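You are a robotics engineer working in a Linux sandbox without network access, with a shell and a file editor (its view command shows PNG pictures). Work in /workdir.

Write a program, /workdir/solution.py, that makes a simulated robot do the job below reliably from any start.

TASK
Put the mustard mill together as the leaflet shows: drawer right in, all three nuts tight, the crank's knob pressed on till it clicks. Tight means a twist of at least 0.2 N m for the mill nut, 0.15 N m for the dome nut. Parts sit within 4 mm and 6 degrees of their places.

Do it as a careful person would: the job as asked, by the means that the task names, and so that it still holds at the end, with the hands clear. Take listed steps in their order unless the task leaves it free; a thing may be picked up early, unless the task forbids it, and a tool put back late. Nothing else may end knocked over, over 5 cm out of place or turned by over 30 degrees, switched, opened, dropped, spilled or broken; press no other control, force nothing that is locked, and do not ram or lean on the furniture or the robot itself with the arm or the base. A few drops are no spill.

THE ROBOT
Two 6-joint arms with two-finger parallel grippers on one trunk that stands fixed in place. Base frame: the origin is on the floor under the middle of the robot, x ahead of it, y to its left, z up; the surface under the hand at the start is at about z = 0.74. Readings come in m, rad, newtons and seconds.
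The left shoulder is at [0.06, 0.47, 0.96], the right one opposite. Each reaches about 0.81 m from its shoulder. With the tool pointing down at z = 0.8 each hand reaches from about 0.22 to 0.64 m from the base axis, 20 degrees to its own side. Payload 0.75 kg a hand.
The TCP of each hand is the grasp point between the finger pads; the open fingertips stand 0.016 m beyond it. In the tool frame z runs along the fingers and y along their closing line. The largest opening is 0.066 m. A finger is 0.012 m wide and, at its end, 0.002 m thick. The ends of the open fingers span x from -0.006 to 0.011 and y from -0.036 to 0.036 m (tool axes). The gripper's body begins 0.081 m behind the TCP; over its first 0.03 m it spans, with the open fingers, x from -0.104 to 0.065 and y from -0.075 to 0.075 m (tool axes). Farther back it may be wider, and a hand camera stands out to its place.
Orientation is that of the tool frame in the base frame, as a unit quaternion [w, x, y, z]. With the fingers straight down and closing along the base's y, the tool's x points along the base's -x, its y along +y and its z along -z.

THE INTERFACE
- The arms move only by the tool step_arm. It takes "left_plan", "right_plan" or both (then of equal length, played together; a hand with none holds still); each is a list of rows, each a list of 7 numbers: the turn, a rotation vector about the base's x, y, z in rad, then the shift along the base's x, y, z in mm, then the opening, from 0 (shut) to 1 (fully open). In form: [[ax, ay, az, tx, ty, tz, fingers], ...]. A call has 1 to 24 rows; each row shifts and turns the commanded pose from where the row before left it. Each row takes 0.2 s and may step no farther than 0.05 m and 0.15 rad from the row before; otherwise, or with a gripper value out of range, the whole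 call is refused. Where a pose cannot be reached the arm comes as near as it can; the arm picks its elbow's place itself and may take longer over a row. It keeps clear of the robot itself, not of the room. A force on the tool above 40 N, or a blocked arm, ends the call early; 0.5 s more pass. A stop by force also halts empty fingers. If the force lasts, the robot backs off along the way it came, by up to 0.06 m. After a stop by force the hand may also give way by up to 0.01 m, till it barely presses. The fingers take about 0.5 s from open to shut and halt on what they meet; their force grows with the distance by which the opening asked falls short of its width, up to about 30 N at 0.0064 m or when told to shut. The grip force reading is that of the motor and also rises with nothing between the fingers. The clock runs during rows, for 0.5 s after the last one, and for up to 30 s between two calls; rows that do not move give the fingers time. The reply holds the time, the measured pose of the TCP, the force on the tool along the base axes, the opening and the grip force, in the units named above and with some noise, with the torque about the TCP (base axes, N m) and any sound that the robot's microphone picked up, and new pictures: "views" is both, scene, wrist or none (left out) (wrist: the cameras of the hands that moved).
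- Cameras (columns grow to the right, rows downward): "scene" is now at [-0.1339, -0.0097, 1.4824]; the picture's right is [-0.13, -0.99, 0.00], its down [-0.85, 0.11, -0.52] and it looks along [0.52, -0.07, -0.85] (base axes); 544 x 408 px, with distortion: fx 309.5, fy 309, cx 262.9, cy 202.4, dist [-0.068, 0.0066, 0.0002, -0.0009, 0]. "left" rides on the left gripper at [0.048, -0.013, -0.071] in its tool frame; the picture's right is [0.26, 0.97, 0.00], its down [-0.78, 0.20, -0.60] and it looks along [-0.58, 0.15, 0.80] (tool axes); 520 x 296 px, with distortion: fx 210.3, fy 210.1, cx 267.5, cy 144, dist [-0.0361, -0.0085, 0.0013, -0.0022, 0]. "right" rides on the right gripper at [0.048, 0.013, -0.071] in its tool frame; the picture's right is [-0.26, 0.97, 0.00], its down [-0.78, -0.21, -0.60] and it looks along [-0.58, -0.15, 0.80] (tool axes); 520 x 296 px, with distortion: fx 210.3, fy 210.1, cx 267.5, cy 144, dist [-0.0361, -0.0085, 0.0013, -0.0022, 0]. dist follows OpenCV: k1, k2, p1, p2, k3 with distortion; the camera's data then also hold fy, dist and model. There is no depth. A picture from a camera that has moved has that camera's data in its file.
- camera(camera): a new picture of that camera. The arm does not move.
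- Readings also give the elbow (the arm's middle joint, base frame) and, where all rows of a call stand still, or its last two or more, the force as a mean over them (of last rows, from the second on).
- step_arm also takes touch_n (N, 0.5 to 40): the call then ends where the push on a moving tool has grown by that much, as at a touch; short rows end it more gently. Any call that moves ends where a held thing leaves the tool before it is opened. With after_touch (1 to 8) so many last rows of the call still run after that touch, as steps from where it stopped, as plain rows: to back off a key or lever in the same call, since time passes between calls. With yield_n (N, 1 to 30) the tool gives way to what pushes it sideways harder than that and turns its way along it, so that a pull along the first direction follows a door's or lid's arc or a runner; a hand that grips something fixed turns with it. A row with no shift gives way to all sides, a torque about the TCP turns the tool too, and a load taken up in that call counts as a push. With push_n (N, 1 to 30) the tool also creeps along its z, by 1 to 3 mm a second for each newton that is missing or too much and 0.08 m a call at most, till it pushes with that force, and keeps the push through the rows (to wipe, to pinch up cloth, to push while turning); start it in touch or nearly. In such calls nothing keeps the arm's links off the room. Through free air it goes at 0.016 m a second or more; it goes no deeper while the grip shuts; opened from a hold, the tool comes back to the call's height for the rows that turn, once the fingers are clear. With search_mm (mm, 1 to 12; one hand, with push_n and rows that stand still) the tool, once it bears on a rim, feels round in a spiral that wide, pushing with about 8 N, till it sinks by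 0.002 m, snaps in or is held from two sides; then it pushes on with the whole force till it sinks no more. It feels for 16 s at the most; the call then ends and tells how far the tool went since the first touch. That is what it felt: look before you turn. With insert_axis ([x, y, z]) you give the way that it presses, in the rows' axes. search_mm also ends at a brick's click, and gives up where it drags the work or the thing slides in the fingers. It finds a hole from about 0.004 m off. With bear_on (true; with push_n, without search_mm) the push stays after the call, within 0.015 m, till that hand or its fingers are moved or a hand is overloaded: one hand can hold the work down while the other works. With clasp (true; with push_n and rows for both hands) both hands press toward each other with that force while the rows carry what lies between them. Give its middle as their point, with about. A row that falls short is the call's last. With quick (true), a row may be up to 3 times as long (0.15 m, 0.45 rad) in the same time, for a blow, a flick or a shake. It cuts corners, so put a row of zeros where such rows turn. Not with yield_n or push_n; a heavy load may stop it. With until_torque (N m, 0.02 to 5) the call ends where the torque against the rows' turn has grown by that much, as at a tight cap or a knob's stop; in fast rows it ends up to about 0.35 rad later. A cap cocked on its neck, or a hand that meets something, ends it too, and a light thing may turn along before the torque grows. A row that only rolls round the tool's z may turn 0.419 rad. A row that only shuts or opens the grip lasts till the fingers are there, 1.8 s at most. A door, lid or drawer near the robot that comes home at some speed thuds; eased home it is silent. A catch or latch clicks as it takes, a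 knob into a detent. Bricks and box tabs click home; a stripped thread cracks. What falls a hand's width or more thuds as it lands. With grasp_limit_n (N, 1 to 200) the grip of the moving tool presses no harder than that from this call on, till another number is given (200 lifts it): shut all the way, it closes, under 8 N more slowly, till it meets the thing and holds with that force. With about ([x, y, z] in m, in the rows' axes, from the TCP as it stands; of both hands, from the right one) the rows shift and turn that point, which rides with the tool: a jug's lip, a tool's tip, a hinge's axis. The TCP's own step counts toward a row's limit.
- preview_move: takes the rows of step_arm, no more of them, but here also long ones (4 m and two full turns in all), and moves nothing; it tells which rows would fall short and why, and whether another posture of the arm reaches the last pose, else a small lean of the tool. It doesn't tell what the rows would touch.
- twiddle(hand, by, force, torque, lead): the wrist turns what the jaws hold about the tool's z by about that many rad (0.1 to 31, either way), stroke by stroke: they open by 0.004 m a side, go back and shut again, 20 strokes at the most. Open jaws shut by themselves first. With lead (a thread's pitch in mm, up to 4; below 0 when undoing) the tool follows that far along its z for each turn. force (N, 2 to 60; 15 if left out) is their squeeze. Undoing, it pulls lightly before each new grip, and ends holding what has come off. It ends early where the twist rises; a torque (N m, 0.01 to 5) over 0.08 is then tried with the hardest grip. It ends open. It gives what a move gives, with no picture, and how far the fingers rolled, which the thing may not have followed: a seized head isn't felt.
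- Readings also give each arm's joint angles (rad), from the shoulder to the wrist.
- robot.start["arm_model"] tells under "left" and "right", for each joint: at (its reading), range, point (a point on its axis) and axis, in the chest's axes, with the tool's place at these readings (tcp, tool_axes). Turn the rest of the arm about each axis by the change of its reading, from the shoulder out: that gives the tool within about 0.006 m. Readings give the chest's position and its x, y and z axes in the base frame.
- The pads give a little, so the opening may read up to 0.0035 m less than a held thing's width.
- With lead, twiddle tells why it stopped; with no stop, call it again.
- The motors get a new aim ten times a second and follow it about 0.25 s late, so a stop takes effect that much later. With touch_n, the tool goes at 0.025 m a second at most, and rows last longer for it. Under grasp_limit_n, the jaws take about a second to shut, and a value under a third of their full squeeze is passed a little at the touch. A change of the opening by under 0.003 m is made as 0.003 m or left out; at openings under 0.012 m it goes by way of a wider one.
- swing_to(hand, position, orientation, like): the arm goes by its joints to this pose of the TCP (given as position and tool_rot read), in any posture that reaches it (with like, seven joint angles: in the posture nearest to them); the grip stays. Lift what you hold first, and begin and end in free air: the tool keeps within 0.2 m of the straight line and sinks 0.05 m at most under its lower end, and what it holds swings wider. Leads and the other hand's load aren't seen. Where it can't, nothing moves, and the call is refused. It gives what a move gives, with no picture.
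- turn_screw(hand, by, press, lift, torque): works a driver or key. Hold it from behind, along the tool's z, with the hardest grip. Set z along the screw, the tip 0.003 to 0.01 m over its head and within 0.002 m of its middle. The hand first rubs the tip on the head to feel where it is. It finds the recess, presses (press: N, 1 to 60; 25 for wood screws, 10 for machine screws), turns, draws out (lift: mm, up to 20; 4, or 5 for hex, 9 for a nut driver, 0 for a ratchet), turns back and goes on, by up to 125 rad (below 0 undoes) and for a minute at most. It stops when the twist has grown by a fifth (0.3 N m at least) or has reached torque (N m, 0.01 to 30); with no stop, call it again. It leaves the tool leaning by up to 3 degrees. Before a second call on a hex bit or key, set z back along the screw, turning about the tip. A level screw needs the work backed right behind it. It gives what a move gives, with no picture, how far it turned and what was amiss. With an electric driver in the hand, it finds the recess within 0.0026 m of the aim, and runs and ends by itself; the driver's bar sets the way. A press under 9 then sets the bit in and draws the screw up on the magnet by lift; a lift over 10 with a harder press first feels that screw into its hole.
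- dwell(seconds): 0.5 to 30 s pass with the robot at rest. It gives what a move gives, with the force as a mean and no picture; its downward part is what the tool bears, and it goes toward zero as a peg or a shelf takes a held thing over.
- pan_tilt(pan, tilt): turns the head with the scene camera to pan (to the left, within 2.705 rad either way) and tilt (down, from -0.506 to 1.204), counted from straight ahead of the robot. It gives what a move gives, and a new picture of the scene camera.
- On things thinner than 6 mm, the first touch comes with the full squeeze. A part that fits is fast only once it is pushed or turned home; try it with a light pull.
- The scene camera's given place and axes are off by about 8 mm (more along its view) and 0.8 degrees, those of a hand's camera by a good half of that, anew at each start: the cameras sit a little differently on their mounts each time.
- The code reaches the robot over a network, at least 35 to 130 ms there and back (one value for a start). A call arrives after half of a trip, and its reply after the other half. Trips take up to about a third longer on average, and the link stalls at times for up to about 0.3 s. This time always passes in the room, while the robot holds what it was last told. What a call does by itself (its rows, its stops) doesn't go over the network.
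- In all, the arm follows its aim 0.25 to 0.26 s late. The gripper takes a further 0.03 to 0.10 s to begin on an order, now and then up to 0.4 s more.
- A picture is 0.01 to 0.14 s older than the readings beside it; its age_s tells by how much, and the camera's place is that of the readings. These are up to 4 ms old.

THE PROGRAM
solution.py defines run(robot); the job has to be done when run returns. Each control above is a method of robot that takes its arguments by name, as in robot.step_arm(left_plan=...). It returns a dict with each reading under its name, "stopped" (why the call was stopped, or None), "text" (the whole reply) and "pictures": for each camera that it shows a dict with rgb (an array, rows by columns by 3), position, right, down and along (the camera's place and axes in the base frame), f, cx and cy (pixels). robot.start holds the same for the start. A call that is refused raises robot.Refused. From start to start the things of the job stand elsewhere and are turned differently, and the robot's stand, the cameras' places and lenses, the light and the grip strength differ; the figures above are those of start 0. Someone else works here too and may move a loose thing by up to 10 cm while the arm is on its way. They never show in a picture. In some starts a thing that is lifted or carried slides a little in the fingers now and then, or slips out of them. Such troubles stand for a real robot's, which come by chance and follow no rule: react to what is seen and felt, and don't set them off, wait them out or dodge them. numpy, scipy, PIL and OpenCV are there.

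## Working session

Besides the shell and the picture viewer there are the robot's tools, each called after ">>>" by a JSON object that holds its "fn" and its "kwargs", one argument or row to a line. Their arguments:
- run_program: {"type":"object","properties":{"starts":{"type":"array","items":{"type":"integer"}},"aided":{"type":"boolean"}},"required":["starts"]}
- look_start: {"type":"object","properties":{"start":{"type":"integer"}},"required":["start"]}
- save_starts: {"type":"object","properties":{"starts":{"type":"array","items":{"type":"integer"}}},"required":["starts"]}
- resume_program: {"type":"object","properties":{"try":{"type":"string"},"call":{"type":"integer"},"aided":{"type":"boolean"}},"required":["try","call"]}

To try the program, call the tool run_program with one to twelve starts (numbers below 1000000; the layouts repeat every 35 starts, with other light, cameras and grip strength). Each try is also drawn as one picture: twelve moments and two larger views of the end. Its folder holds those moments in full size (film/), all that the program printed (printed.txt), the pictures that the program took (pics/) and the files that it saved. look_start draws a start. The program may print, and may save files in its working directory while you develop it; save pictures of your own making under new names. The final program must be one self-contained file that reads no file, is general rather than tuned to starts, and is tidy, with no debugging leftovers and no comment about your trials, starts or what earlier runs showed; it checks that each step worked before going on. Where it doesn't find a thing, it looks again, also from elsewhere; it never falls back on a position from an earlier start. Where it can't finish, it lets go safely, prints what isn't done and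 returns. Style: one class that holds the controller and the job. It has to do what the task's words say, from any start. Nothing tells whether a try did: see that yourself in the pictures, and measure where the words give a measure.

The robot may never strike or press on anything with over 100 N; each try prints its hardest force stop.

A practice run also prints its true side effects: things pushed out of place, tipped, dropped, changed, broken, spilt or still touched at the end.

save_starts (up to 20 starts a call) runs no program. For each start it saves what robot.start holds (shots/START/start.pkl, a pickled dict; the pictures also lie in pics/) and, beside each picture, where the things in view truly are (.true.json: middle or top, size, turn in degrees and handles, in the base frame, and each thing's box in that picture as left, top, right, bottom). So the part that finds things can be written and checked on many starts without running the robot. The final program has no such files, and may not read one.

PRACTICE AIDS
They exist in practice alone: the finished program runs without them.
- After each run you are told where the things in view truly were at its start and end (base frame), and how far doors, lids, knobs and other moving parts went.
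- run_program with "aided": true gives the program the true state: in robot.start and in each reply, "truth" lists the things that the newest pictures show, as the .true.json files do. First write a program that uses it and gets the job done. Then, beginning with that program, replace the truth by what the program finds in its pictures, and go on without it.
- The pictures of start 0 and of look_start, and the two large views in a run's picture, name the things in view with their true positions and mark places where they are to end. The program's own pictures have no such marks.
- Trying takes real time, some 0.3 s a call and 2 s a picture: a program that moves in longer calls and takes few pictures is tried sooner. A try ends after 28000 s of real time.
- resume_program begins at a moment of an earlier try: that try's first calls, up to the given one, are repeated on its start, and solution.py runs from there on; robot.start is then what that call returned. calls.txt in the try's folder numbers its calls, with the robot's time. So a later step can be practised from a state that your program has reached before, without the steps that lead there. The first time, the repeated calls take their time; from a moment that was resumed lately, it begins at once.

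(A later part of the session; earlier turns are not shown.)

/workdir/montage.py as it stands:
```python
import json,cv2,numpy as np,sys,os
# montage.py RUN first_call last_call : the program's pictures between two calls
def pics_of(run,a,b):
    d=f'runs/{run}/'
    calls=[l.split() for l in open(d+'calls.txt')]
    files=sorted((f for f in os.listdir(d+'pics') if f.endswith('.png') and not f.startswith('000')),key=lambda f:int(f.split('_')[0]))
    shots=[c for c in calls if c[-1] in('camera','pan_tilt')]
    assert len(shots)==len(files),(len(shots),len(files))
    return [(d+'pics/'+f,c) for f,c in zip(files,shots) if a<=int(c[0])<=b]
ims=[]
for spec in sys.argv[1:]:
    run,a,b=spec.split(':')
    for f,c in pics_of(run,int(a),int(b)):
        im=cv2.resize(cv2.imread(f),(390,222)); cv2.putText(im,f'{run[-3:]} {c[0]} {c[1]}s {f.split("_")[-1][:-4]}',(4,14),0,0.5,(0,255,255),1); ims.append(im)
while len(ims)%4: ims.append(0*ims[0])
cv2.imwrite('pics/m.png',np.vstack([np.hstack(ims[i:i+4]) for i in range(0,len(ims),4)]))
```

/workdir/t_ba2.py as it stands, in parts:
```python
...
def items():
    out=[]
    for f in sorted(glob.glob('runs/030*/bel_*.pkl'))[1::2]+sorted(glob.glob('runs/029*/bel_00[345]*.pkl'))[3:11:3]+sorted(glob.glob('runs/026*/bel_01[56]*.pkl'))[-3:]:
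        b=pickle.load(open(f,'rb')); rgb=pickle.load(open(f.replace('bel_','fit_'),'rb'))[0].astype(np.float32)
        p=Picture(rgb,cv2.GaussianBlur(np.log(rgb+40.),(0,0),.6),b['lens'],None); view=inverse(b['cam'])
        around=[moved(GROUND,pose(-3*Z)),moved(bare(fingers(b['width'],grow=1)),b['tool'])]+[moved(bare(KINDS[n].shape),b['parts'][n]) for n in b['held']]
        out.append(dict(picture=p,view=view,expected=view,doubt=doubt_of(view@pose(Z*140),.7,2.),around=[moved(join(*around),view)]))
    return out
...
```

>>> {"fn": "run_program", "kwargs": {
  "starts": [265,219,220,225,228,229,231,234,237,243]
}}

```text
start 265: the program ran to its end; ended at 2199 s after 1215 calls; force stops 0; side effects: none; picture: runs/062_start265/film.png
truly, at the start (base frame, m): mill drawer middle [0.271, -0.023, 0.766], turned 93.0 degrees; grinding ring middle [0.221, -0.146, 0.761], turned 176.0 degrees; grinding cone middle [0.221, -0.272, 0.809], turned 109.0 degrees; brass hopper middle [0.437, 0.014, 0.773], turned 166.0 degrees; black pillar middle [0.457, -0.348, 0.777], turned 69.0 degrees; black pillar middle [0.48, -0.429, 0.777], turned 65.0 degrees; mill bridge middle [0.36, 0.123, 0.76], turned -90.0 degrees; red crank middle [0.292, 0.18, 0.765], turned -109.0 degrees; mill nut middle [0.391, -0.395, 0.755], turned -111.0 degrees; mill nut middle [0.383, -0.48, 0.755], turned -140.0 degrees; dome nut middle [0.307, -0.401, 0.757], turned 99.0 degrees; crank knob middle [0.269, -0.494, 0.761], turned -26.0 degrees; mill body middle [0.382, -0.167, 0.821], turned -90.0 degrees; mill work board middle [0.34, -0.167, 0.752], turned -90.0 degrees; mustard mill leaflet middle [0.637, -0.126, 0.873], turned -87.0 degrees
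truly, at the end (base frame, m): mill drawer middle [0.386, -0.166, 0.778], turned -90.0 degrees; grinding ring middle [0.411, -0.167, 0.82], turned -3.0 degrees; grinding cone middle [0.41, -0.166, 0.86], turned -105.0 degrees; brass hopper middle [0.411, -0.168, 0.84], turned 123.0 degrees; black pillar middle [0.41, -0.221, 0.844], turned 143.0 degrees; black pillar middle [0.41, -0.113, 0.844], turned 156.0 degrees; mill bridge middle [0.41, -0.167, 0.878], turned -90.0 degrees; red crank middle [0.409, -0.205, 0.914], turned -92.0 degrees; mill nut middle [0.41, -0.221, 0.89], turned -112.0 degrees; mill nut middle [0.41, -0.113, 0.89], turned -99.0 degrees; dome nut middle [0.41, -0.166, 0.921], turned 97.0 degrees; crank knob middle [0.407, -0.244, 0.928], turned -60.0 degrees; steel tray middle [0.41, 0.605, 0.751], turned -90.0 degrees
Trouble: the right arm stopped in row 8 (right hand): the held thing left the tool; the commanded pose is now the measured one.
Trouble: the dome nut is not where it was.
The mustard mill is put together.

start 219: the program ran to its end; ended at 2294 s after 1368 calls; force stops 0; side effects: none; picture: runs/062_start219/film.png
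truly, at the start (base frame, m): mill drawer middle [0.386, 0.098, 0.766], turned 172.0 degrees; grinding ring middle [0.395, -0.167, 0.761], turned -90.0 degrees; grinding cone middle [0.537, -0.18, 0.809], turned 147.0 degrees; brass hopper middle [0.575, 0.148, 0.773], turned -90.0 degrees; black pillar middle [0.643, -0.243, 0.777], turned -96.0 degrees; black pillar middle [0.752, -0.271, 0.769], turned -88.0 degrees; mill bridge middle [0.51, 0.273, 0.76], turned -90.0 degrees; red crank middle [0.442, 0.247, 0.767], turned 67.0 degrees; mill nut middle [0.551, -0.275, 0.755], turned -87.0 degrees; mill nut middle [0.553, -0.318, 0.755], turned 4.0 degrees; dome nut middle [0.47, -0.242, 0.757], turned -42.0 degrees; crank knob middle [0.362, -0.313, 0.761], turned -43.0 degrees; mill work board middle [0.49, -0.017, 0.752], turned -90.0 degrees; mill body middle [0.532, -0.017, 0.821], turned -90.0 degrees
truly, at the end (base frame, m): mill drawer middle [0.536, -0.018, 0.778], turned -90.0 degrees; grinding ring middle [0.561, -0.017, 0.82], turned -124.0 degrees; grinding cone middle [0.56, -0.017, 0.86], turned -162.0 degrees; brass hopper middle [0.562, -0.018, 0.84], turned -60.0 degrees; black pillar middle [0.56, -0.071, 0.844], turned -66.0 degrees; black pillar middle [0.561, 0.036, 0.844], turned 45.0 degrees; mill bridge middle [0.561, -0.017, 0.878], turned 89.0 degrees; red crank middle [0.56, -0.055, 0.914], turned -90.0 degrees; mill nut middle [0.56, -0.072, 0.89], turned -148.0 degrees; mill nut middle [0.56, 0.036, 0.89], turned -2.0 degrees; dome nut middle [0.56, -0.017, 0.921], turned 35.0 degrees; crank knob middle [0.561, -0.095, 0.928], turned -163.0 degrees
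Trouble: the left arm stopped in row 5 (left hand): the held thing left the tool; the commanded pose is now the measured one.
Trouble: the left arm stopped in row 10 (left hand): the held thing left the tool; the commanded pose is now the measured one.
Trouble: the right arm stopped in row 13 (right hand): the held thing left the tool; the commanded pose is now the measured one.
The mustard mill is put together.

start 220: the program ran to its end; ended at 2083 s after 1319 calls; force stops 0; side effects: none; picture: runs/062_start220/film.png
truly, at the start (base frame, m): mill drawer middle [0.414, 0.133, 0.766], turned -90.0 degrees; grinding ring middle [0.37, -0.011, 0.761], turned -110.0 degrees; grinding cone middle [0.435, -0.33, 0.809], turned 151.0 degrees; brass hopper middle [0.575, 0.148, 0.773], turned -90.0 degrees; black pillar middle [0.579, -0.213, 0.777], turned 37.0 degrees; black pillar middle [0.567, -0.274, 0.777], turned 3.0 degrees; mill bridge middle [0.51, 0.273, 0.76], turned -90.0 degrees; red crank middle [0.43, 0.24, 0.768], turned -45.0 degrees; mill nut middle [0.463, -0.232, 0.755], turned 103.0 degrees; mill nut middle [0.49, -0.328, 0.755], turned -124.0 degrees; dome nut middle [0.409, -0.231, 0.757], turned 6.0 degrees; crank knob middle [0.371, -0.338, 0.761], turned -32.0 degrees; mill work board middle [0.49, -0.017, 0.752], turned -90.0 degrees; mill body middle [0.532, -0.017, 0.821], turned -90.0 degrees
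truly, at the end (base frame, m): mill drawer middle [0.536, -0.019, 0.778], turned -90.0 degrees; grinding ring middle [0.56, -0.018, 0.82], turned -110.0 degrees; grinding cone middle [0.56, -0.017, 0.86], turned -163.0 degrees; brass hopper middle [0.56, -0.019, 0.84], turned -63.0 degrees; black pillar middle [0.56, 0.037, 0.844], turned 101.0 degrees; black pillar middle [0.56, -0.072, 0.844], turned 14.0 degrees; mill bridge middle [0.56, -0.018, 0.878], turned -91.0 degrees; red crank middle [0.56, -0.056, 0.914], turned -90.0 degrees; mill nut middle [0.561, 0.036, 0.89], turned 5.0 degrees; mill nut middle [0.56, -0.072, 0.89], turned 141.0 degrees; dome nut middle [0.56, -0.017, 0.921], turned 138.0 degrees; crank knob middle [0.56, -0.095, 0.928], turned -116.0 degrees
The mustard mill is put together.

start 225: the program ran to its end; ended at 2385 s after 1479 calls; force stops 0; side effects: none; picture: runs/062_start225/film.png
truly, at the start (base frame, m): mill drawer middle [0.419, 0.152, 0.766], turned 100.0 degrees; grinding ring middle [0.414, -0.215, 0.761], turned -174.0 degrees; grinding cone middle [0.389, -0.092, 0.809], turned -107.0 degrees; brass hopper middle [0.594, 0.285, 0.773], turned 21.0 degrees; black pillar middle [0.598, -0.202, 0.777], turned 106.0 degrees; black pillar middle [0.582, -0.149, 0.777], turned -97.0 degrees; mill bridge middle [0.51, 0.273, 0.76], turned -90.0 degrees; red crank middle [0.407, 0.297, 0.768], turned 143.0 degrees; mill nut middle [0.514, -0.209, 0.755], turned -127.0 degrees; mill nut middle [0.464, -0.319, 0.755], turned 10.0 degrees; dome nut middle [0.389, -0.276, 0.757], turned 58.0 degrees; crank knob middle [0.366, -0.369, 0.761], turned -71.0 degrees; mill work board middle [0.49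, -0.017, 0.752], turned -90.0 degrees; mill body middle [0.532, -0.017, 0.821], turned -90.0 degrees
truly, at the end (base frame, m): mill drawer middle [0.539, -0.009, 0.778], turned -86.0 degrees; grinding ring middle [0.563, -0.008, 0.82], turned 175.0 degrees; grinding cone middle [0.564, -0.008, 0.86], turned -39.0 degrees; brass hopper middle [0.563, -0.009, 0.84], turned -50.0 degrees; black pillar middle [0.568, -0.062, 0.844], turned 164.0 degrees; black pillar middle [0.56, 0.046, 0.844], turned -143.0 degrees; mill bridge middle [0.564, -0.008, 0.878], turned -86.0 degrees; red crank middle [0.566, -0.046, 0.914], turned -86.0 degrees; mill nut middle [0.559, 0.046, 0.89], turned 143.0 degrees; mill nut middle [0.568, -0.062, 0.89], turned -115.0 degrees; dome nut middle [0.564, -0.008, 0.921], turned 153.0 degrees; crank knob middle [0.569, -0.085, 0.928], turned 176.0 degrees
Trouble: something holds the left hand back.
Trouble: the right arm stopped in row 8 (right hand): the held thing left the tool; the commanded pose is now the measured one.
The mustard mill is put together.

start 228: the program ran to its end; ended at 2065 s after 1349 calls; force stops 0; side effects: none; picture: runs/062_start228/film.png
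truly, at the start (base frame, m): mill drawer middle [0.414, 0.133, 0.766], turned -90.0 degrees; grinding ring middle [0.543, -0.329, 0.761], turned -119.0 degrees; grinding cone middle [0.415, -0.301, 0.809], turned -62.0 degrees; brass hopper middle [0.58, 0.269, 0.773], turned -94.0 degrees; black pillar middle [0.587, -0.224, 0.777], turned 132.0 degrees; black pillar middle [0.617, -0.183, 0.777], turned 71.0 degrees; mill bridge middle [0.51, 0.273, 0.76], turned -90.0 degrees; red crank middle [0.42, 0.275, 0.768], turned -90.0 degrees; mill nut middle [0.475, -0.268, 0.755], turned 20.0 degrees; mill nut middle [0.474, -0.357, 0.755], turned -171.0 degrees; dome nut middle [0.37, -0.229, 0.757], turned 149.0 degrees; crank knob middle [0.351, -0.322, 0.761], turned 76.0 degrees; mill body middle [0.532, -0.017, 0.821], turned -90.0 degrees; mill work board middle [0.49, -0.017, 0.752], turned -90.0 degrees; mustard mill leaflet middle [0.771, -0.006, 0.873], turned -89.0 degrees
truly, at the end (base frame, m): mill drawer middle [0.538, -0.012, 0.778], turned -87.0 degrees; grinding ring middle [0.563, -0.011, 0.82], turned 170.0 degrees; grinding cone middle [0.561, -0.01, 0.86], turned 141.0 degrees; brass hopper middle [0.564, -0.01, 0.84], turned -167.0 degrees; black pillar middle [0.565, -0.064, 0.844], turned -105.0 degrees; black pillar middle [0.558, 0.044, 0.844], turned 107.0 degrees; mill bridge middle [0.562, -0.01, 0.878], turned -87.0 degrees; red crank middle [0.564, -0.049, 0.914], turned -87.0 degrees; mill nut middle [0.559, 0.043, 0.89], turned -69.0 degrees; mill nut middle [0.565, -0.064, 0.89], turned 147.0 degrees; dome nut middle [0.561, -0.01, 0.921], turned -26.0 degrees; crank knob middle [0.566, -0.088, 0.928], turned -132.0 degrees
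The mustard mill is put together.

start 229: the program ran to its end; ended at 2117 s after 1338 calls; force stops 0; side effects: none; picture: runs/062_start229/film.png
truly, at the start (base frame, m): mill drawer middle [0.404, 0.17, 0.766], turned -11.0 degrees; grinding ring middle [0.387, 0.04, 0.761], turned -66.0 degrees; grinding cone middle [0.381, -0.158, 0.809], turned 11.0 degrees; brass hopper middle [0.575, 0.148, 0.773], turned -90.0 degrees; black pillar middle [0.617, -0.296, 0.777], turned 37.0 degrees; black pillar middle [0.568, -0.162, 0.777], turned 3.0 degrees; mill bridge middle [0.51, 0.273, 0.76], turned -90.0 degrees; red crank middle [0.412, 0.324, 0.765], turned 119.0 degrees; mill nut middle [0.554, -0.203, 0.755], turned 134.0 degrees; mill nut middle [0.503, -0.367, 0.755], turned -103.0 degrees; dome nut middle [0.359, -0.274, 0.757], turned 2.0 degrees; crank knob middle [0.404, -0.341, 0.761], turned 26.0 degrees; mill work board middle [0.49, -0.017, 0.752], turned -90.0 degrees; mill body middle [0.532, -0.017, 0.821], turned -90.0 degrees
truly, at the end (base frame, m): mill drawer middle [0.543, -0.026, 0.778], turned -86.0 degrees; grinding ring middle [0.567, -0.025, 0.82], turned -49.0 degrees; grinding cone middle [0.567, -0.024, 0.86], turned 22.0 degrees; brass hopper middle [0.568, -0.026, 0.84], turned -56.0 degrees; black pillar middle [0.571, -0.078, 0.844], turned 57.0 degrees; black pillar middle [0.563, 0.029, 0.844], turned 86.0 degrees; mill bridge middle [0.567, -0.025, 0.878], turned -86.0 degrees; red crank middle [0.57, -0.062, 0.914], turned -86.0 degrees; mill nut middle [0.563, 0.029, 0.89], turned 76.0 degrees; mill nut middle [0.571, -0.079, 0.89], turned -162.0 degrees; dome nut middle [0.567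, -0.024, 0.921], turned 11.0 degrees; crank knob middle [0.573, -0.102, 0.928], turned -128.0 degrees
The mustard mill is put together.

start 231: the program ran to its end; ended at 2043 s after 1291 calls; force stops 0; side effects: none; picture: runs/062_start231/film.png
truly, at the start (base frame, m): mill drawer middle [0.421, 0.145, 0.766], turned 94.0 degrees; grinding ring middle [0.356, -0.012, 0.761], turned -81.0 degrees; grinding cone middle [0.554, -0.179, 0.809], turned -72.0 degrees; brass hopper middle [0.592, 0.211, 0.773], turned -68.0 degrees; black pillar middle [0.785, -0.283, 0.769], turned 69.0 degrees; black pillar middle [0.587, -0.119, 0.777], turned 165.0 degrees; mill bridge middle [0.51, 0.273, 0.76], turned -90.0 degrees; red crank middle [0.383, 0.303, 0.761], turned -116.0 degrees; mill nut middle [0.476, -0.19, 0.755], turned 82.0 degrees; mill nut middle [0.467, -0.311, 0.755], turned -31.0 degrees; dome nut middle [0.343, -0.251, 0.757], turned 166.0 degrees; crank knob middle [0.379, -0.3, 0.761], turned -73.0 degrees; mill work board middle [0.49, -0.017, 0.752], turned -90.0 degrees; mill body middle [0.532, -0.017, 0.821], turned -90.0 degrees
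truly, at the end (base frame, m): mill drawer middle [0.537, -0.016, 0.778], turned -90.0 degrees; grinding ring middle [0.561, -0.017, 0.82], turned -95.0 degrees; grinding cone middle [0.56, -0.017, 0.86], turned -43.0 degrees; brass hopper middle [0.56, -0.017, 0.84], turned -132.0 degrees; black pillar middle [0.561, 0.037, 0.844], turned 176.0 degrees; black pillar middle [0.56, -0.071, 0.844], turned 180.0 degrees; mill bridge middle [0.561, -0.017, 0.878], turned -90.0 degrees; red crank middle [0.56, -0.055, 0.914], turned -91.0 degrees; mill nut middle [0.561, 0.037, 0.89], turned 52.0 degrees; mill nut middle [0.561, -0.071, 0.89], turned -122.0 degrees; dome nut middle [0.56, -0.017, 0.921], turned -32.0 degrees; crank knob middle [0.559, -0.095, 0.928], turned -144.0 degrees
The mustard mill is put together.

start 234: the program ran to its end; ended at 2005 s after 1138 calls; force stops 0; side effects: none; picture: runs/062_start234/film.png
truly, at the start (base frame, m): mill drawer middle [0.367, 0.098, 0.766], turned 111.0 degrees; grinding ring middle [0.326, -0.329, 0.761], turned -64.0 degrees; grinding cone middle [0.333, -0.145, 0.809], turned 11.0 degrees; brass hopper middle [0.542, 0.144, 0.773], turned 92.0 degrees; black pillar middle [0.562, -0.248, 0.777], turned -136.0 degrees; black pillar middle [0.554, -0.168, 0.777], turned -172.0 degrees; mill bridge middle [0.46, 0.223, 0.76], turned -90.0 degrees; red crank middle [0.33, 0.234, 0.761], turned 91.0 degrees; mill nut middle [0.428, -0.242, 0.755], turned -162.0 degrees; mill nut middle [0.483, -0.35, 0.755], turned -115.0 degrees; dome nut middle [0.393, -0.317, 0.757], turned 128.0 degrees; crank knob middle [0.321, -0.412, 0.761], turned 18.0 degrees; mill work board middle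 [0.44, -0.067, 0.752], turned -90.0 degrees; mill body middle [0.482, -0.067, 0.821], turned -90.0 degrees
truly, at the end (base frame, m): mill drawer middle [0.486, -0.066, 0.778], turned -90.0 degrees; grinding ring middle [0.51, -0.067, 0.82], turned 160.0 degrees; grinding cone middle [0.51, -0.066, 0.86], turned 16.0 degrees; brass hopper middle [0.51, -0.068, 0.84], turned 33.0 degrees; black pillar middle [0.51, -0.121, 0.844], turned -30.0 degrees; black pillar middle [0.511, -0.013, 0.844], turned -108.0 degrees; mill bridge middle [0.51, -0.067, 0.878], turned -90.0 degrees; red crank middle [0.509, -0.105, 0.914], turned -91.0 degrees; mill nut middle [0.51, -0.013, 0.89], turned -165.0 degrees; mill nut middle [0.51, -0.121, 0.89], turned -22.0 degrees; dome nut middle [0.51, -0.067, 0.921], turned 101.0 degrees; crank knob middle [0.509, -0.145, 0.928], turned -165.0 degrees
The mustard mill is put together.

start 237: the program ran to its end; ended at 2293 s after 1347 calls; force stops 0; side effects: none; picture: runs/062_start237/film.png
truly, at the start (base frame, m): mill drawer middle [0.422, 0.139, 0.766], turned -2.0 degrees; grinding ring middle [0.386, 0.014, 0.761], turned -36.0 degrees; grinding cone middle [0.405, -0.069, 0.809], turned -31.0 degrees; brass hopper middle [0.598, 0.144, 0.773], turned -3.0 degrees; black pillar middle [0.639, -0.238, 0.777], turned -25.0 degrees; black pillar middle [0.602, -0.177, 0.777], turned 14.0 degrees; mill bridge middle [0.51, 0.273, 0.76], turned -90.0 degrees; red crank middle [0.351, 0.293, 0.761], turned -80.0 degrees; mill nut middle [0.552, -0.286, 0.755], turned -81.0 degrees; mill nut middle [0.582, -0.365, 0.755], turned 87.0 degrees; dome nut middle [0.411, -0.21, 0.757], turned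 3.0 degrees; crank knob middle [0.381, -0.344, 0.761], turned 18.0 degrees; mill work board middle [0.49, -0.017, 0.752], turned -90.0 degrees; mill body middle [0.532, -0.017, 0.821], turned -90.0 degrees
truly, at the end (base frame, m): mill drawer middle [0.537, -0.022, 0.778], turned -93.0 degrees; grinding ring middle [0.561, -0.024, 0.82], turned 46.0 degrees; grinding cone middle [0.561, -0.023, 0.86], turned -44.0 degrees; brass hopper middle [0.561, -0.024, 0.84], turned 10.0 degrees; black pillar middle [0.558, -0.077, 0.844], turned 8.0 degrees; black pillar middle [0.563, 0.03, 0.844], turned 51.0 degrees; mill bridge middle [0.561, -0.023, 0.878], turned -93.0 degrees; red crank middle [0.559, -0.062, 0.914], turned -92.0 degrees; mill nut middle [0.564, 0.03, 0.89], turned -39.0 degrees; mill nut middle [0.557, -0.078, 0.89], turned 39.0 degrees; dome nut middle [0.561, -0.023, 0.921], turned 56.0 degrees; crank knob middle [0.558, -0.101, 0.928], turned -122.0 degrees
The mustard mill is put together.

start 243: the program ran to its end; ended at 2302 s after 1395 calls; force stops 0; side effects: none; picture: runs/062_start243/film.png
truly, at the start (base frame, m): mill drawer middle [0.433, 0.128, 0.766], turned -82.0 degrees; grinding ring middle [0.376, -0.052, 0.761], turned -28.0 degrees; grinding cone middle [0.572, -0.336, 0.809], turned 27.0 degrees; brass hopper middle [0.609, 0.28, 0.773], turned 111.0 degrees; black pillar middle [0.639, -0.164, 0.777], turned 19.0 degrees; black pillar middle [0.76, -0.3, 0.769], turned 90.0 degrees; mill bridge middle [0.51, 0.273, 0.76], turned -90.0 degrees; red crank middle [0.374, 0.269, 0.764], turned 116.0 degrees; mill nut middle [0.48, -0.309, 0.755], turned 179.0 degrees; mill nut middle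 [0.463, -0.361, 0.755], turned 173.0 degrees; dome nut middle [0.428, -0.277, 0.757], turned 8.0 degrees; crank knob middle [0.376, -0.349, 0.761], turned 19.0 degrees; mill work board middle [0.49, -0.017, 0.752], turned -90.0 degrees; mill body middle [0.532, -0.017, 0.821], turned -90.0 degrees
truly, at the end (base frame, m): mill drawer middle [0.537, -0.018, 0.778], turned -90.0 degrees; grinding ring middle [0.561, -0.018, 0.82], turned -91.0 degrees; grinding cone middle [0.561, -0.017, 0.86], turned 18.0 degrees; brass hopper middle [0.562, -0.018, 0.84], turned 35.0 degrees; black pillar middle [0.561, -0.071, 0.844], turned 35.0 degrees; black pillar middle [0.561, 0.037, 0.844], turned -126.0 degrees; mill bridge middle [0.561, -0.017, 0.878], turned -90.0 degrees; red crank middle [0.561, -0.055, 0.914], turned -90.0 degrees; mill nut middle [0.561, -0.071, 0.89], turned 117.0 degrees; mill nut middle [0.561, 0.037, 0.89], turned 81.0 degrees; dome nut middle [0.561, -0.017, 0.921], turned -5.0 degrees; crank knob middle [0.561, -0.095, 0.928], turned -151.0 degrees
Trouble: the right arm stopped in row 5 (right hand): the held thing left the tool; the commanded pose is now the measured one.
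Trouble: the grip missed the crank.
The mustard mill is put together.
```

```bash
cd /workdir; md5sum solution.py final_f.py runs/062_start265/solution.py; python3 - <<'E'
import numpy as np
# drawer, ring, cone, hopper, pillar, pillar, bridge, crank, nut, nut, dome, knob (x,y in mm); yaws of drawer, bridge, crank
D={265:([386,-166,411,-167,410,-166,411,-168,410,-221,410,-113,410,-167,409,-205,410,-221,410,-113,410,-166,407,-244],(-90,-90,-92)),
219:([536,-18,561,-17,560,-17,562,-18,560,-71,561,36,561,-17,560,-55,560,-72,560,36,560,-17,561,-95],(-90,-91,-90)),
220:([536,-19,560,-18,560,-17,560,-19,560,-72,560,37,560,-18,560,-56,560,-72,561,36,560,-17,560,-95],(-90,-91,-90)),
225:([539,-9,563,-8,564,-8,563,-9,568,-62,560,46,564,-8,566,-46,568,-62,559,46,564,-8,569,-85],(-86,-86,-86)),
228:([538,-12,563,-11,561,-10,564,-10,565,-64,558,44,562,-10,564,-49,565,-64,559,43,561,-10,566,-88],(-87,-87,-87)),
229:([543,-26,567,-25,567,-24,568,-26,571,-78,563,29,567,-25,570,-62,571,-79,563,29,567,-24,573,-102],(-86,-86,-86)),
231:([537,-16,561,-17,560,-17,560,-17,560,-71,561,37,561,-17,560,-55,561,-71,561,37,560,-17,559,-95],(-90,-90,-91)),
234:([486,-66,510,-67,510,-66,510,-68,510,-121,511,-13,510,-67,509,-105,510,-121,510,-13,510,-67,509,-145],(-90,-90,-91)),
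237:([537,-22,561,-24,561,-23,561,-24,558,-77,563,30,561,-23,559,-62,557,-78,564,30,561,-23,558,-101],(-93,-93,-92)),
243:([537,-18,561,-18,561,-17,562,-18,561,-71,561,37,561,-17,561,-55,561,-71,561,37,561,-17,561,-95],(-90,-90,-90))}
W=np.array([-24,0,0,0,0,0,0,0,0,-54,0,54,0,0,0,-38,0,-54,0,54,0,0,0,-78.]).reshape(-1,2)
for k,(p,y) in D.items():
    p=np.reshape(p,(-1,2)).astype(float); c=p[[4,5,8,9]].mean(0); d=p[[5,9]].mean(0)-p[[4,8]].mean(0); a=np.arctan2(d[1],d[0])-np.pi/2
    R=np.array([[np.cos(a),-np.sin(a)],[np.sin(a),np.cos(a)]]); e=np.linalg.norm((p-c)@R-W,axis=1)
    c0=np.round((c-[10,-17])/50)*50+[10,-17]
    print(k,f'worst {e.max():.1f} mm, {max(abs(v+90-np.degrees(a)) for v in y):.1f} deg; mill shifted {np.linalg.norm(c-c0):.0f} mm {np.degrees(a):.0f} deg')
E
python3 - <<'E'
import cv2,numpy as np,glob
ims=[]
for d in sorted(glob.glob('/workdir/runs/062_*')):
    f=sorted(glob.glob(d+'/film/*.png'),key=lambda f:(len(f),f))
    im=cv2.imread(d+'/film.png')[400:600,985:1255]; im=cv2.resize(im,None,fx=1.15,fy=1.15); cv2.putText(im,d[-3:],(130,14),0,.5,(0,0,255),2); ims.append(im)
cv2.imwrite('/workdir/pics/ends.png',np.vstack([np.hstack(ims[:5]),np.hstack(ims[5:])]))
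E
cat > /tmp/m6.py <<'E'
import sys,cv2,numpy as np,itertools
exec(open('/workdir/montage.py').read().split("ims=[]")[0])
rows=[]
for k in sys.argv[1:]:
    run='062_start'+k; P=pics_of(run,0,99999)
    groups=[list(g) for _,g in itertools.groupby(P,key=lambda e:e[0].split('_')[-1])]
    g=[g for g in groups if len(g)>=24 and g[0][0].endswith('right.png')][-1]; ims=[]
    for f,c in [g[1],g[-8],g[-6],g[-4],g[-2]]:
        im=cv2.resize(cv2.imread(f)[:240,130:480],(310,212)); im=(255*(im/255.)**.7).astype(np.uint8); cv2.putText(im,f'{k} {c[0]}',(4,14),0,.5,(0,255,255),1); ims.append(im)
    rows.append(np.hstack(ims))
cv2.imwrite('pics/m.png',np.vstack(rows))
E
python3 /tmp/m6.py 225 228 229 237; grep dwell runs/062_start225/calls.txt runs/062_start243/calls.txt
```

```text
ac8e297e1a2d92acbf89829155e558f2  solution.py
ac8e297e1a2d92acbf89829155e558f2  final_f.py
ac8e297e1a2d92acbf89829155e558f2  runs/062_start265/solution.py
265 worst 3.2 mm, 2.0 deg; mill shifted 0 mm 0 deg
219 worst 1.8 mm, 0.7 deg; mill shifted 1 mm -0 deg
220 worst 1.4 mm, 0.7 deg; mill shifted 1 mm -0 deg
225 worst 1.2 mm, 0.5 deg; mill shifted 10 mm 5 deg
228 worst 2.3 mm, 0.5 deg; mill shifted 7 mm 3 deg
229 worst 1.6 mm, 0.3 deg; mill shifted 10 mm 4 deg
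231 worst 1.4 mm, 0.7 deg; mill shifted 1 mm -0 deg
234 worst 1.1 mm, 0.7 deg; mill shifted 0 mm -0 deg
237 worst 2.0 mm, 1.2 deg; mill shifted 7 mm -3 deg
243 worst 1.4 mm, 0.0 deg; mill shifted 1 mm 0 deg
runs/062_start225/calls.txt:376 714.4 s dwell
runs/062_start225/calls.txt:475 886.6 s dwell
runs/062_start225/calls.txt:1474 2376.4 s dwell
runs/062_start243/calls.txt:345 637.6 s dwell
runs/062_start243/calls.txt:886 1551.7 s dwell
runs/062_start243/calls.txt:1387 2288.9 s dwell
```

View /workdir/pics/ends.png

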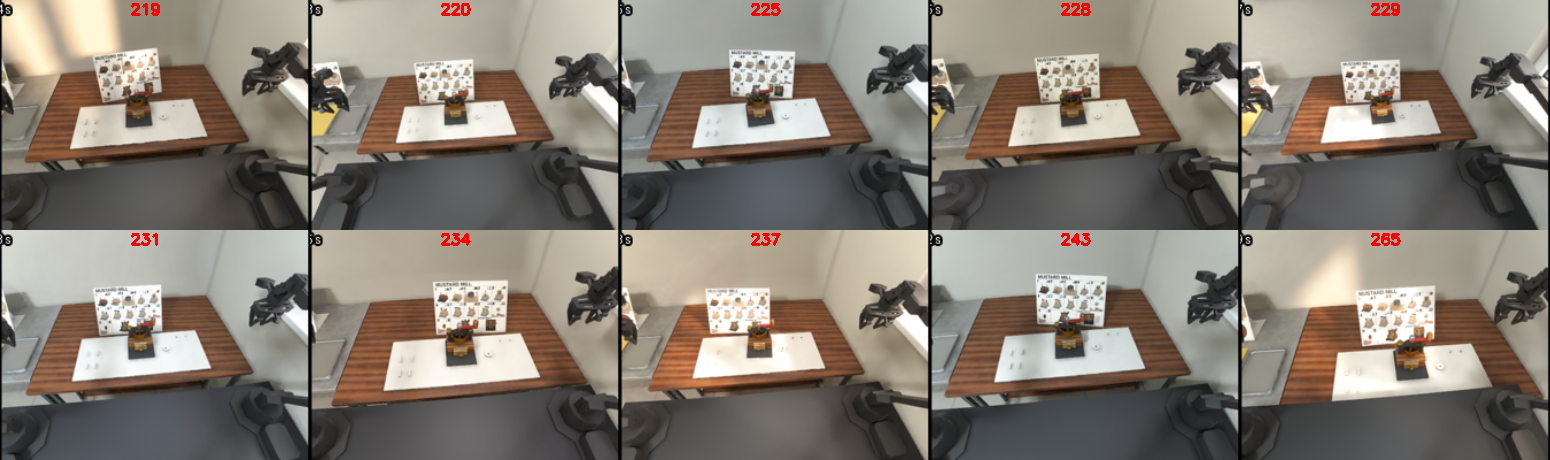

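View /workdir/pics/m.png

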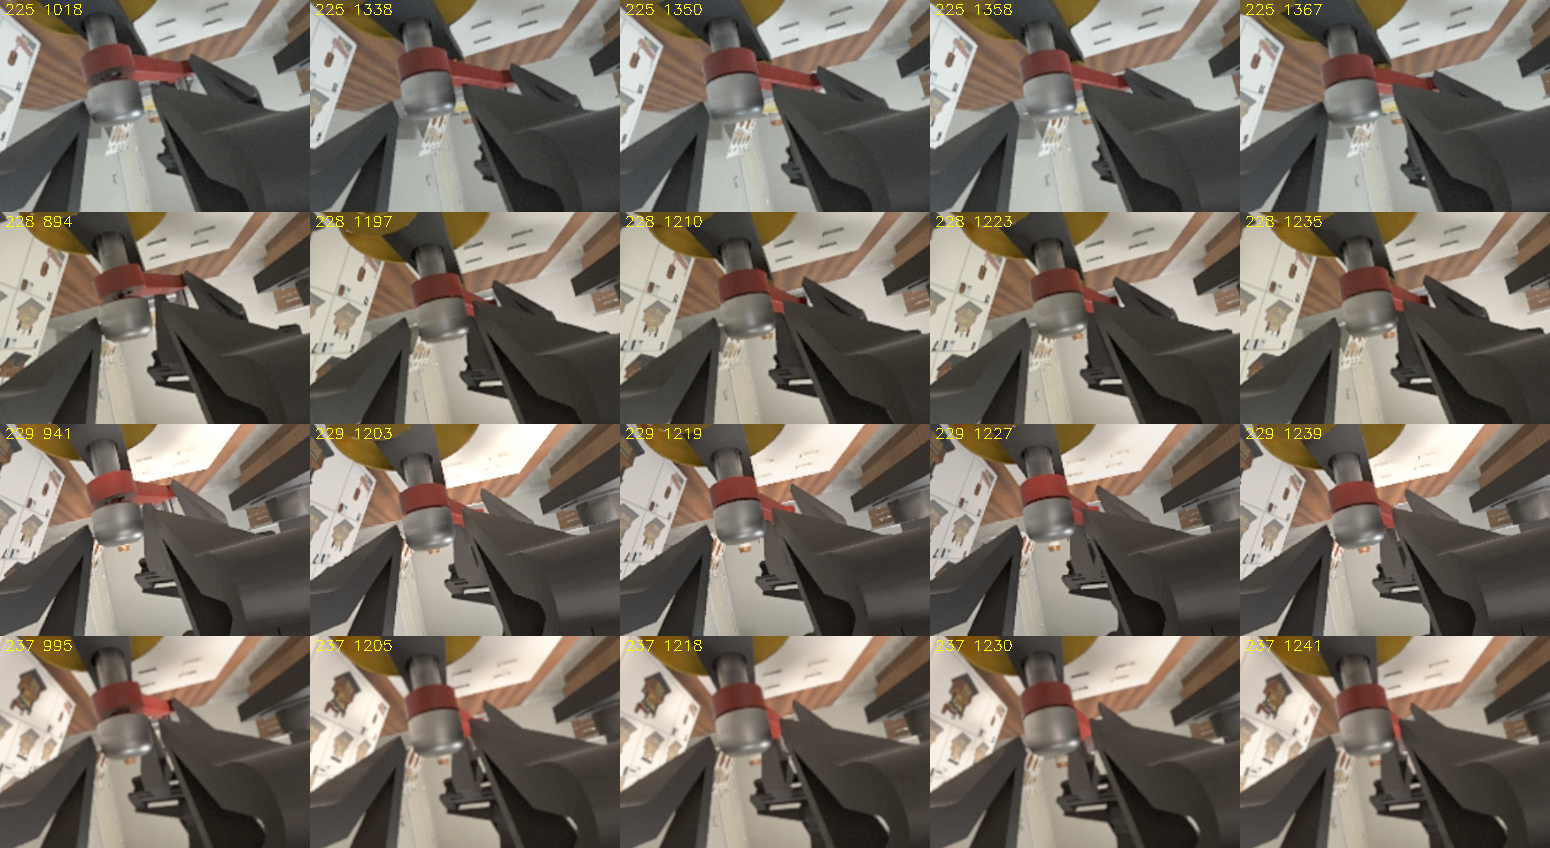

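```bash
cd /workdir && md5sum solution.py final_f.py && python -c "import ast;t=ast.parse(open('solution.py').read());print([type(n).__name__+':'+n.name for n in t.body if isinstance(n,(ast.ClassDef,ast.FunctionDef))])" && wc -l solution.py && grep -nE "open\(|truth|pickle|imwrite|imread|np\.(load|save)" solution.py | head
```

```text
ac8e297e1a2d92acbf89829155e558f2  solution.py
ac8e297e1a2d92acbf89829155e558f2  final_f.py
['FunctionDef:unit', 'FunctionDef:turn', 'FunctionDef:turn_of', 'FunctionDef:vector_of', 'FunctionDef:turn_between', 'FunctionDef:angle_between', 'FunctionDef:pose', 'FunctionDef:inverse', 'FunctionDef:apply', 'FunctionDef:turned_about', 'FunctionDef:screw', 'FunctionDef:pose_of', 'FunctionDef:motion_of', 'FunctionDef:adjoint', 'FunctionDef:doubt_of', 'FunctionDef:apart', 'FunctionDef:between', 'FunctionDef:heading', 'FunctionDef:level', 'FunctionDef:lattice', 'FunctionDef:edges', 'FunctionDef:join', 'FunctionDef:bare', 'FunctionDef:moved', 'FunctionDef:line', 'FunctionDef:outline', 'FunctionDef:circle', 'FunctionDef:block', 'FunctionDef:prism', 'FunctionDef:rectangle', 'FunctionDef:box', 'FunctionDef:lathe', 'FunctionDef:edges_seen_from', 'FunctionDef:skin', 'FunctionDef:gap', 'FunctionDef:cast', 'FunctionDef:picture_of', 'FunctionDef:project', 'FunctionDef:rays_of', 'FunctionDef:sample', 'FunctionDef:in_frame', 'FunctionDef:visible_edges', 'FunctionDef:edge_strength', 'FunctionDef:edge_candidates', 'FunctionDef:pixel_motion', 'FunctionDef:likely_motions', 'FunctionDef:settle', 'FunctionDef:surprise', 'FunctionDef:fit', 'FunctionDef:finger_corners', 'FunctionDef:fingers', 'FunctionDef:solid', 'FunctionDef:cuboid', 'FunctionDef:gripper', 'FunctionDef:hand_skin', 'FunctionDef:joint_frames', 'FunctionDef:tool_at', 'FunctionDef:joint_motions', 'FunctionDef:joint_torques',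 'FunctionDef:joint_play', 'FunctionDef:joints_for', 'FunctionDef:within_reach', 'FunctionDef:drawn_back', 'FunctionDef:strain', 'FunctionDef:aimed', 'FunctionDef:joint_path', 'FunctionDef:mill_body', 'FunctionDef:board', 'FunctionDef:drawer', 'FunctionDef:cone', 'FunctionDef:bridge', 'FunctionDef:crank', 'FunctionDef:holds', 'FunctionDef:hub_holds', 'FunctionDef:kind', 'FunctionDef:over_studs', 'FunctionDef:backdrop', 'FunctionDef:white_sheet', 'FunctionDef:study_of', 'FunctionDef:take_in', 'FunctionDef:votes', 'FunctionDef:ground_under', 'FunctionDef:core', 'FunctionDef:colour_score', 'FunctionDef:mismatch', 'FunctionDef:proposals', 'FunctionDef:refined', 'FunctionDef:hole_shown', 'FunctionDef:sort_of', 'FunctionDef:kind_of', 'FunctionDef:cheapest', 'FunctionDef:raised', 'FunctionDef:lowest', 'FunctionDef:backed', 'ClassDef:MillAssembler', 'FunctionDef:run']
2129 solution.py
```

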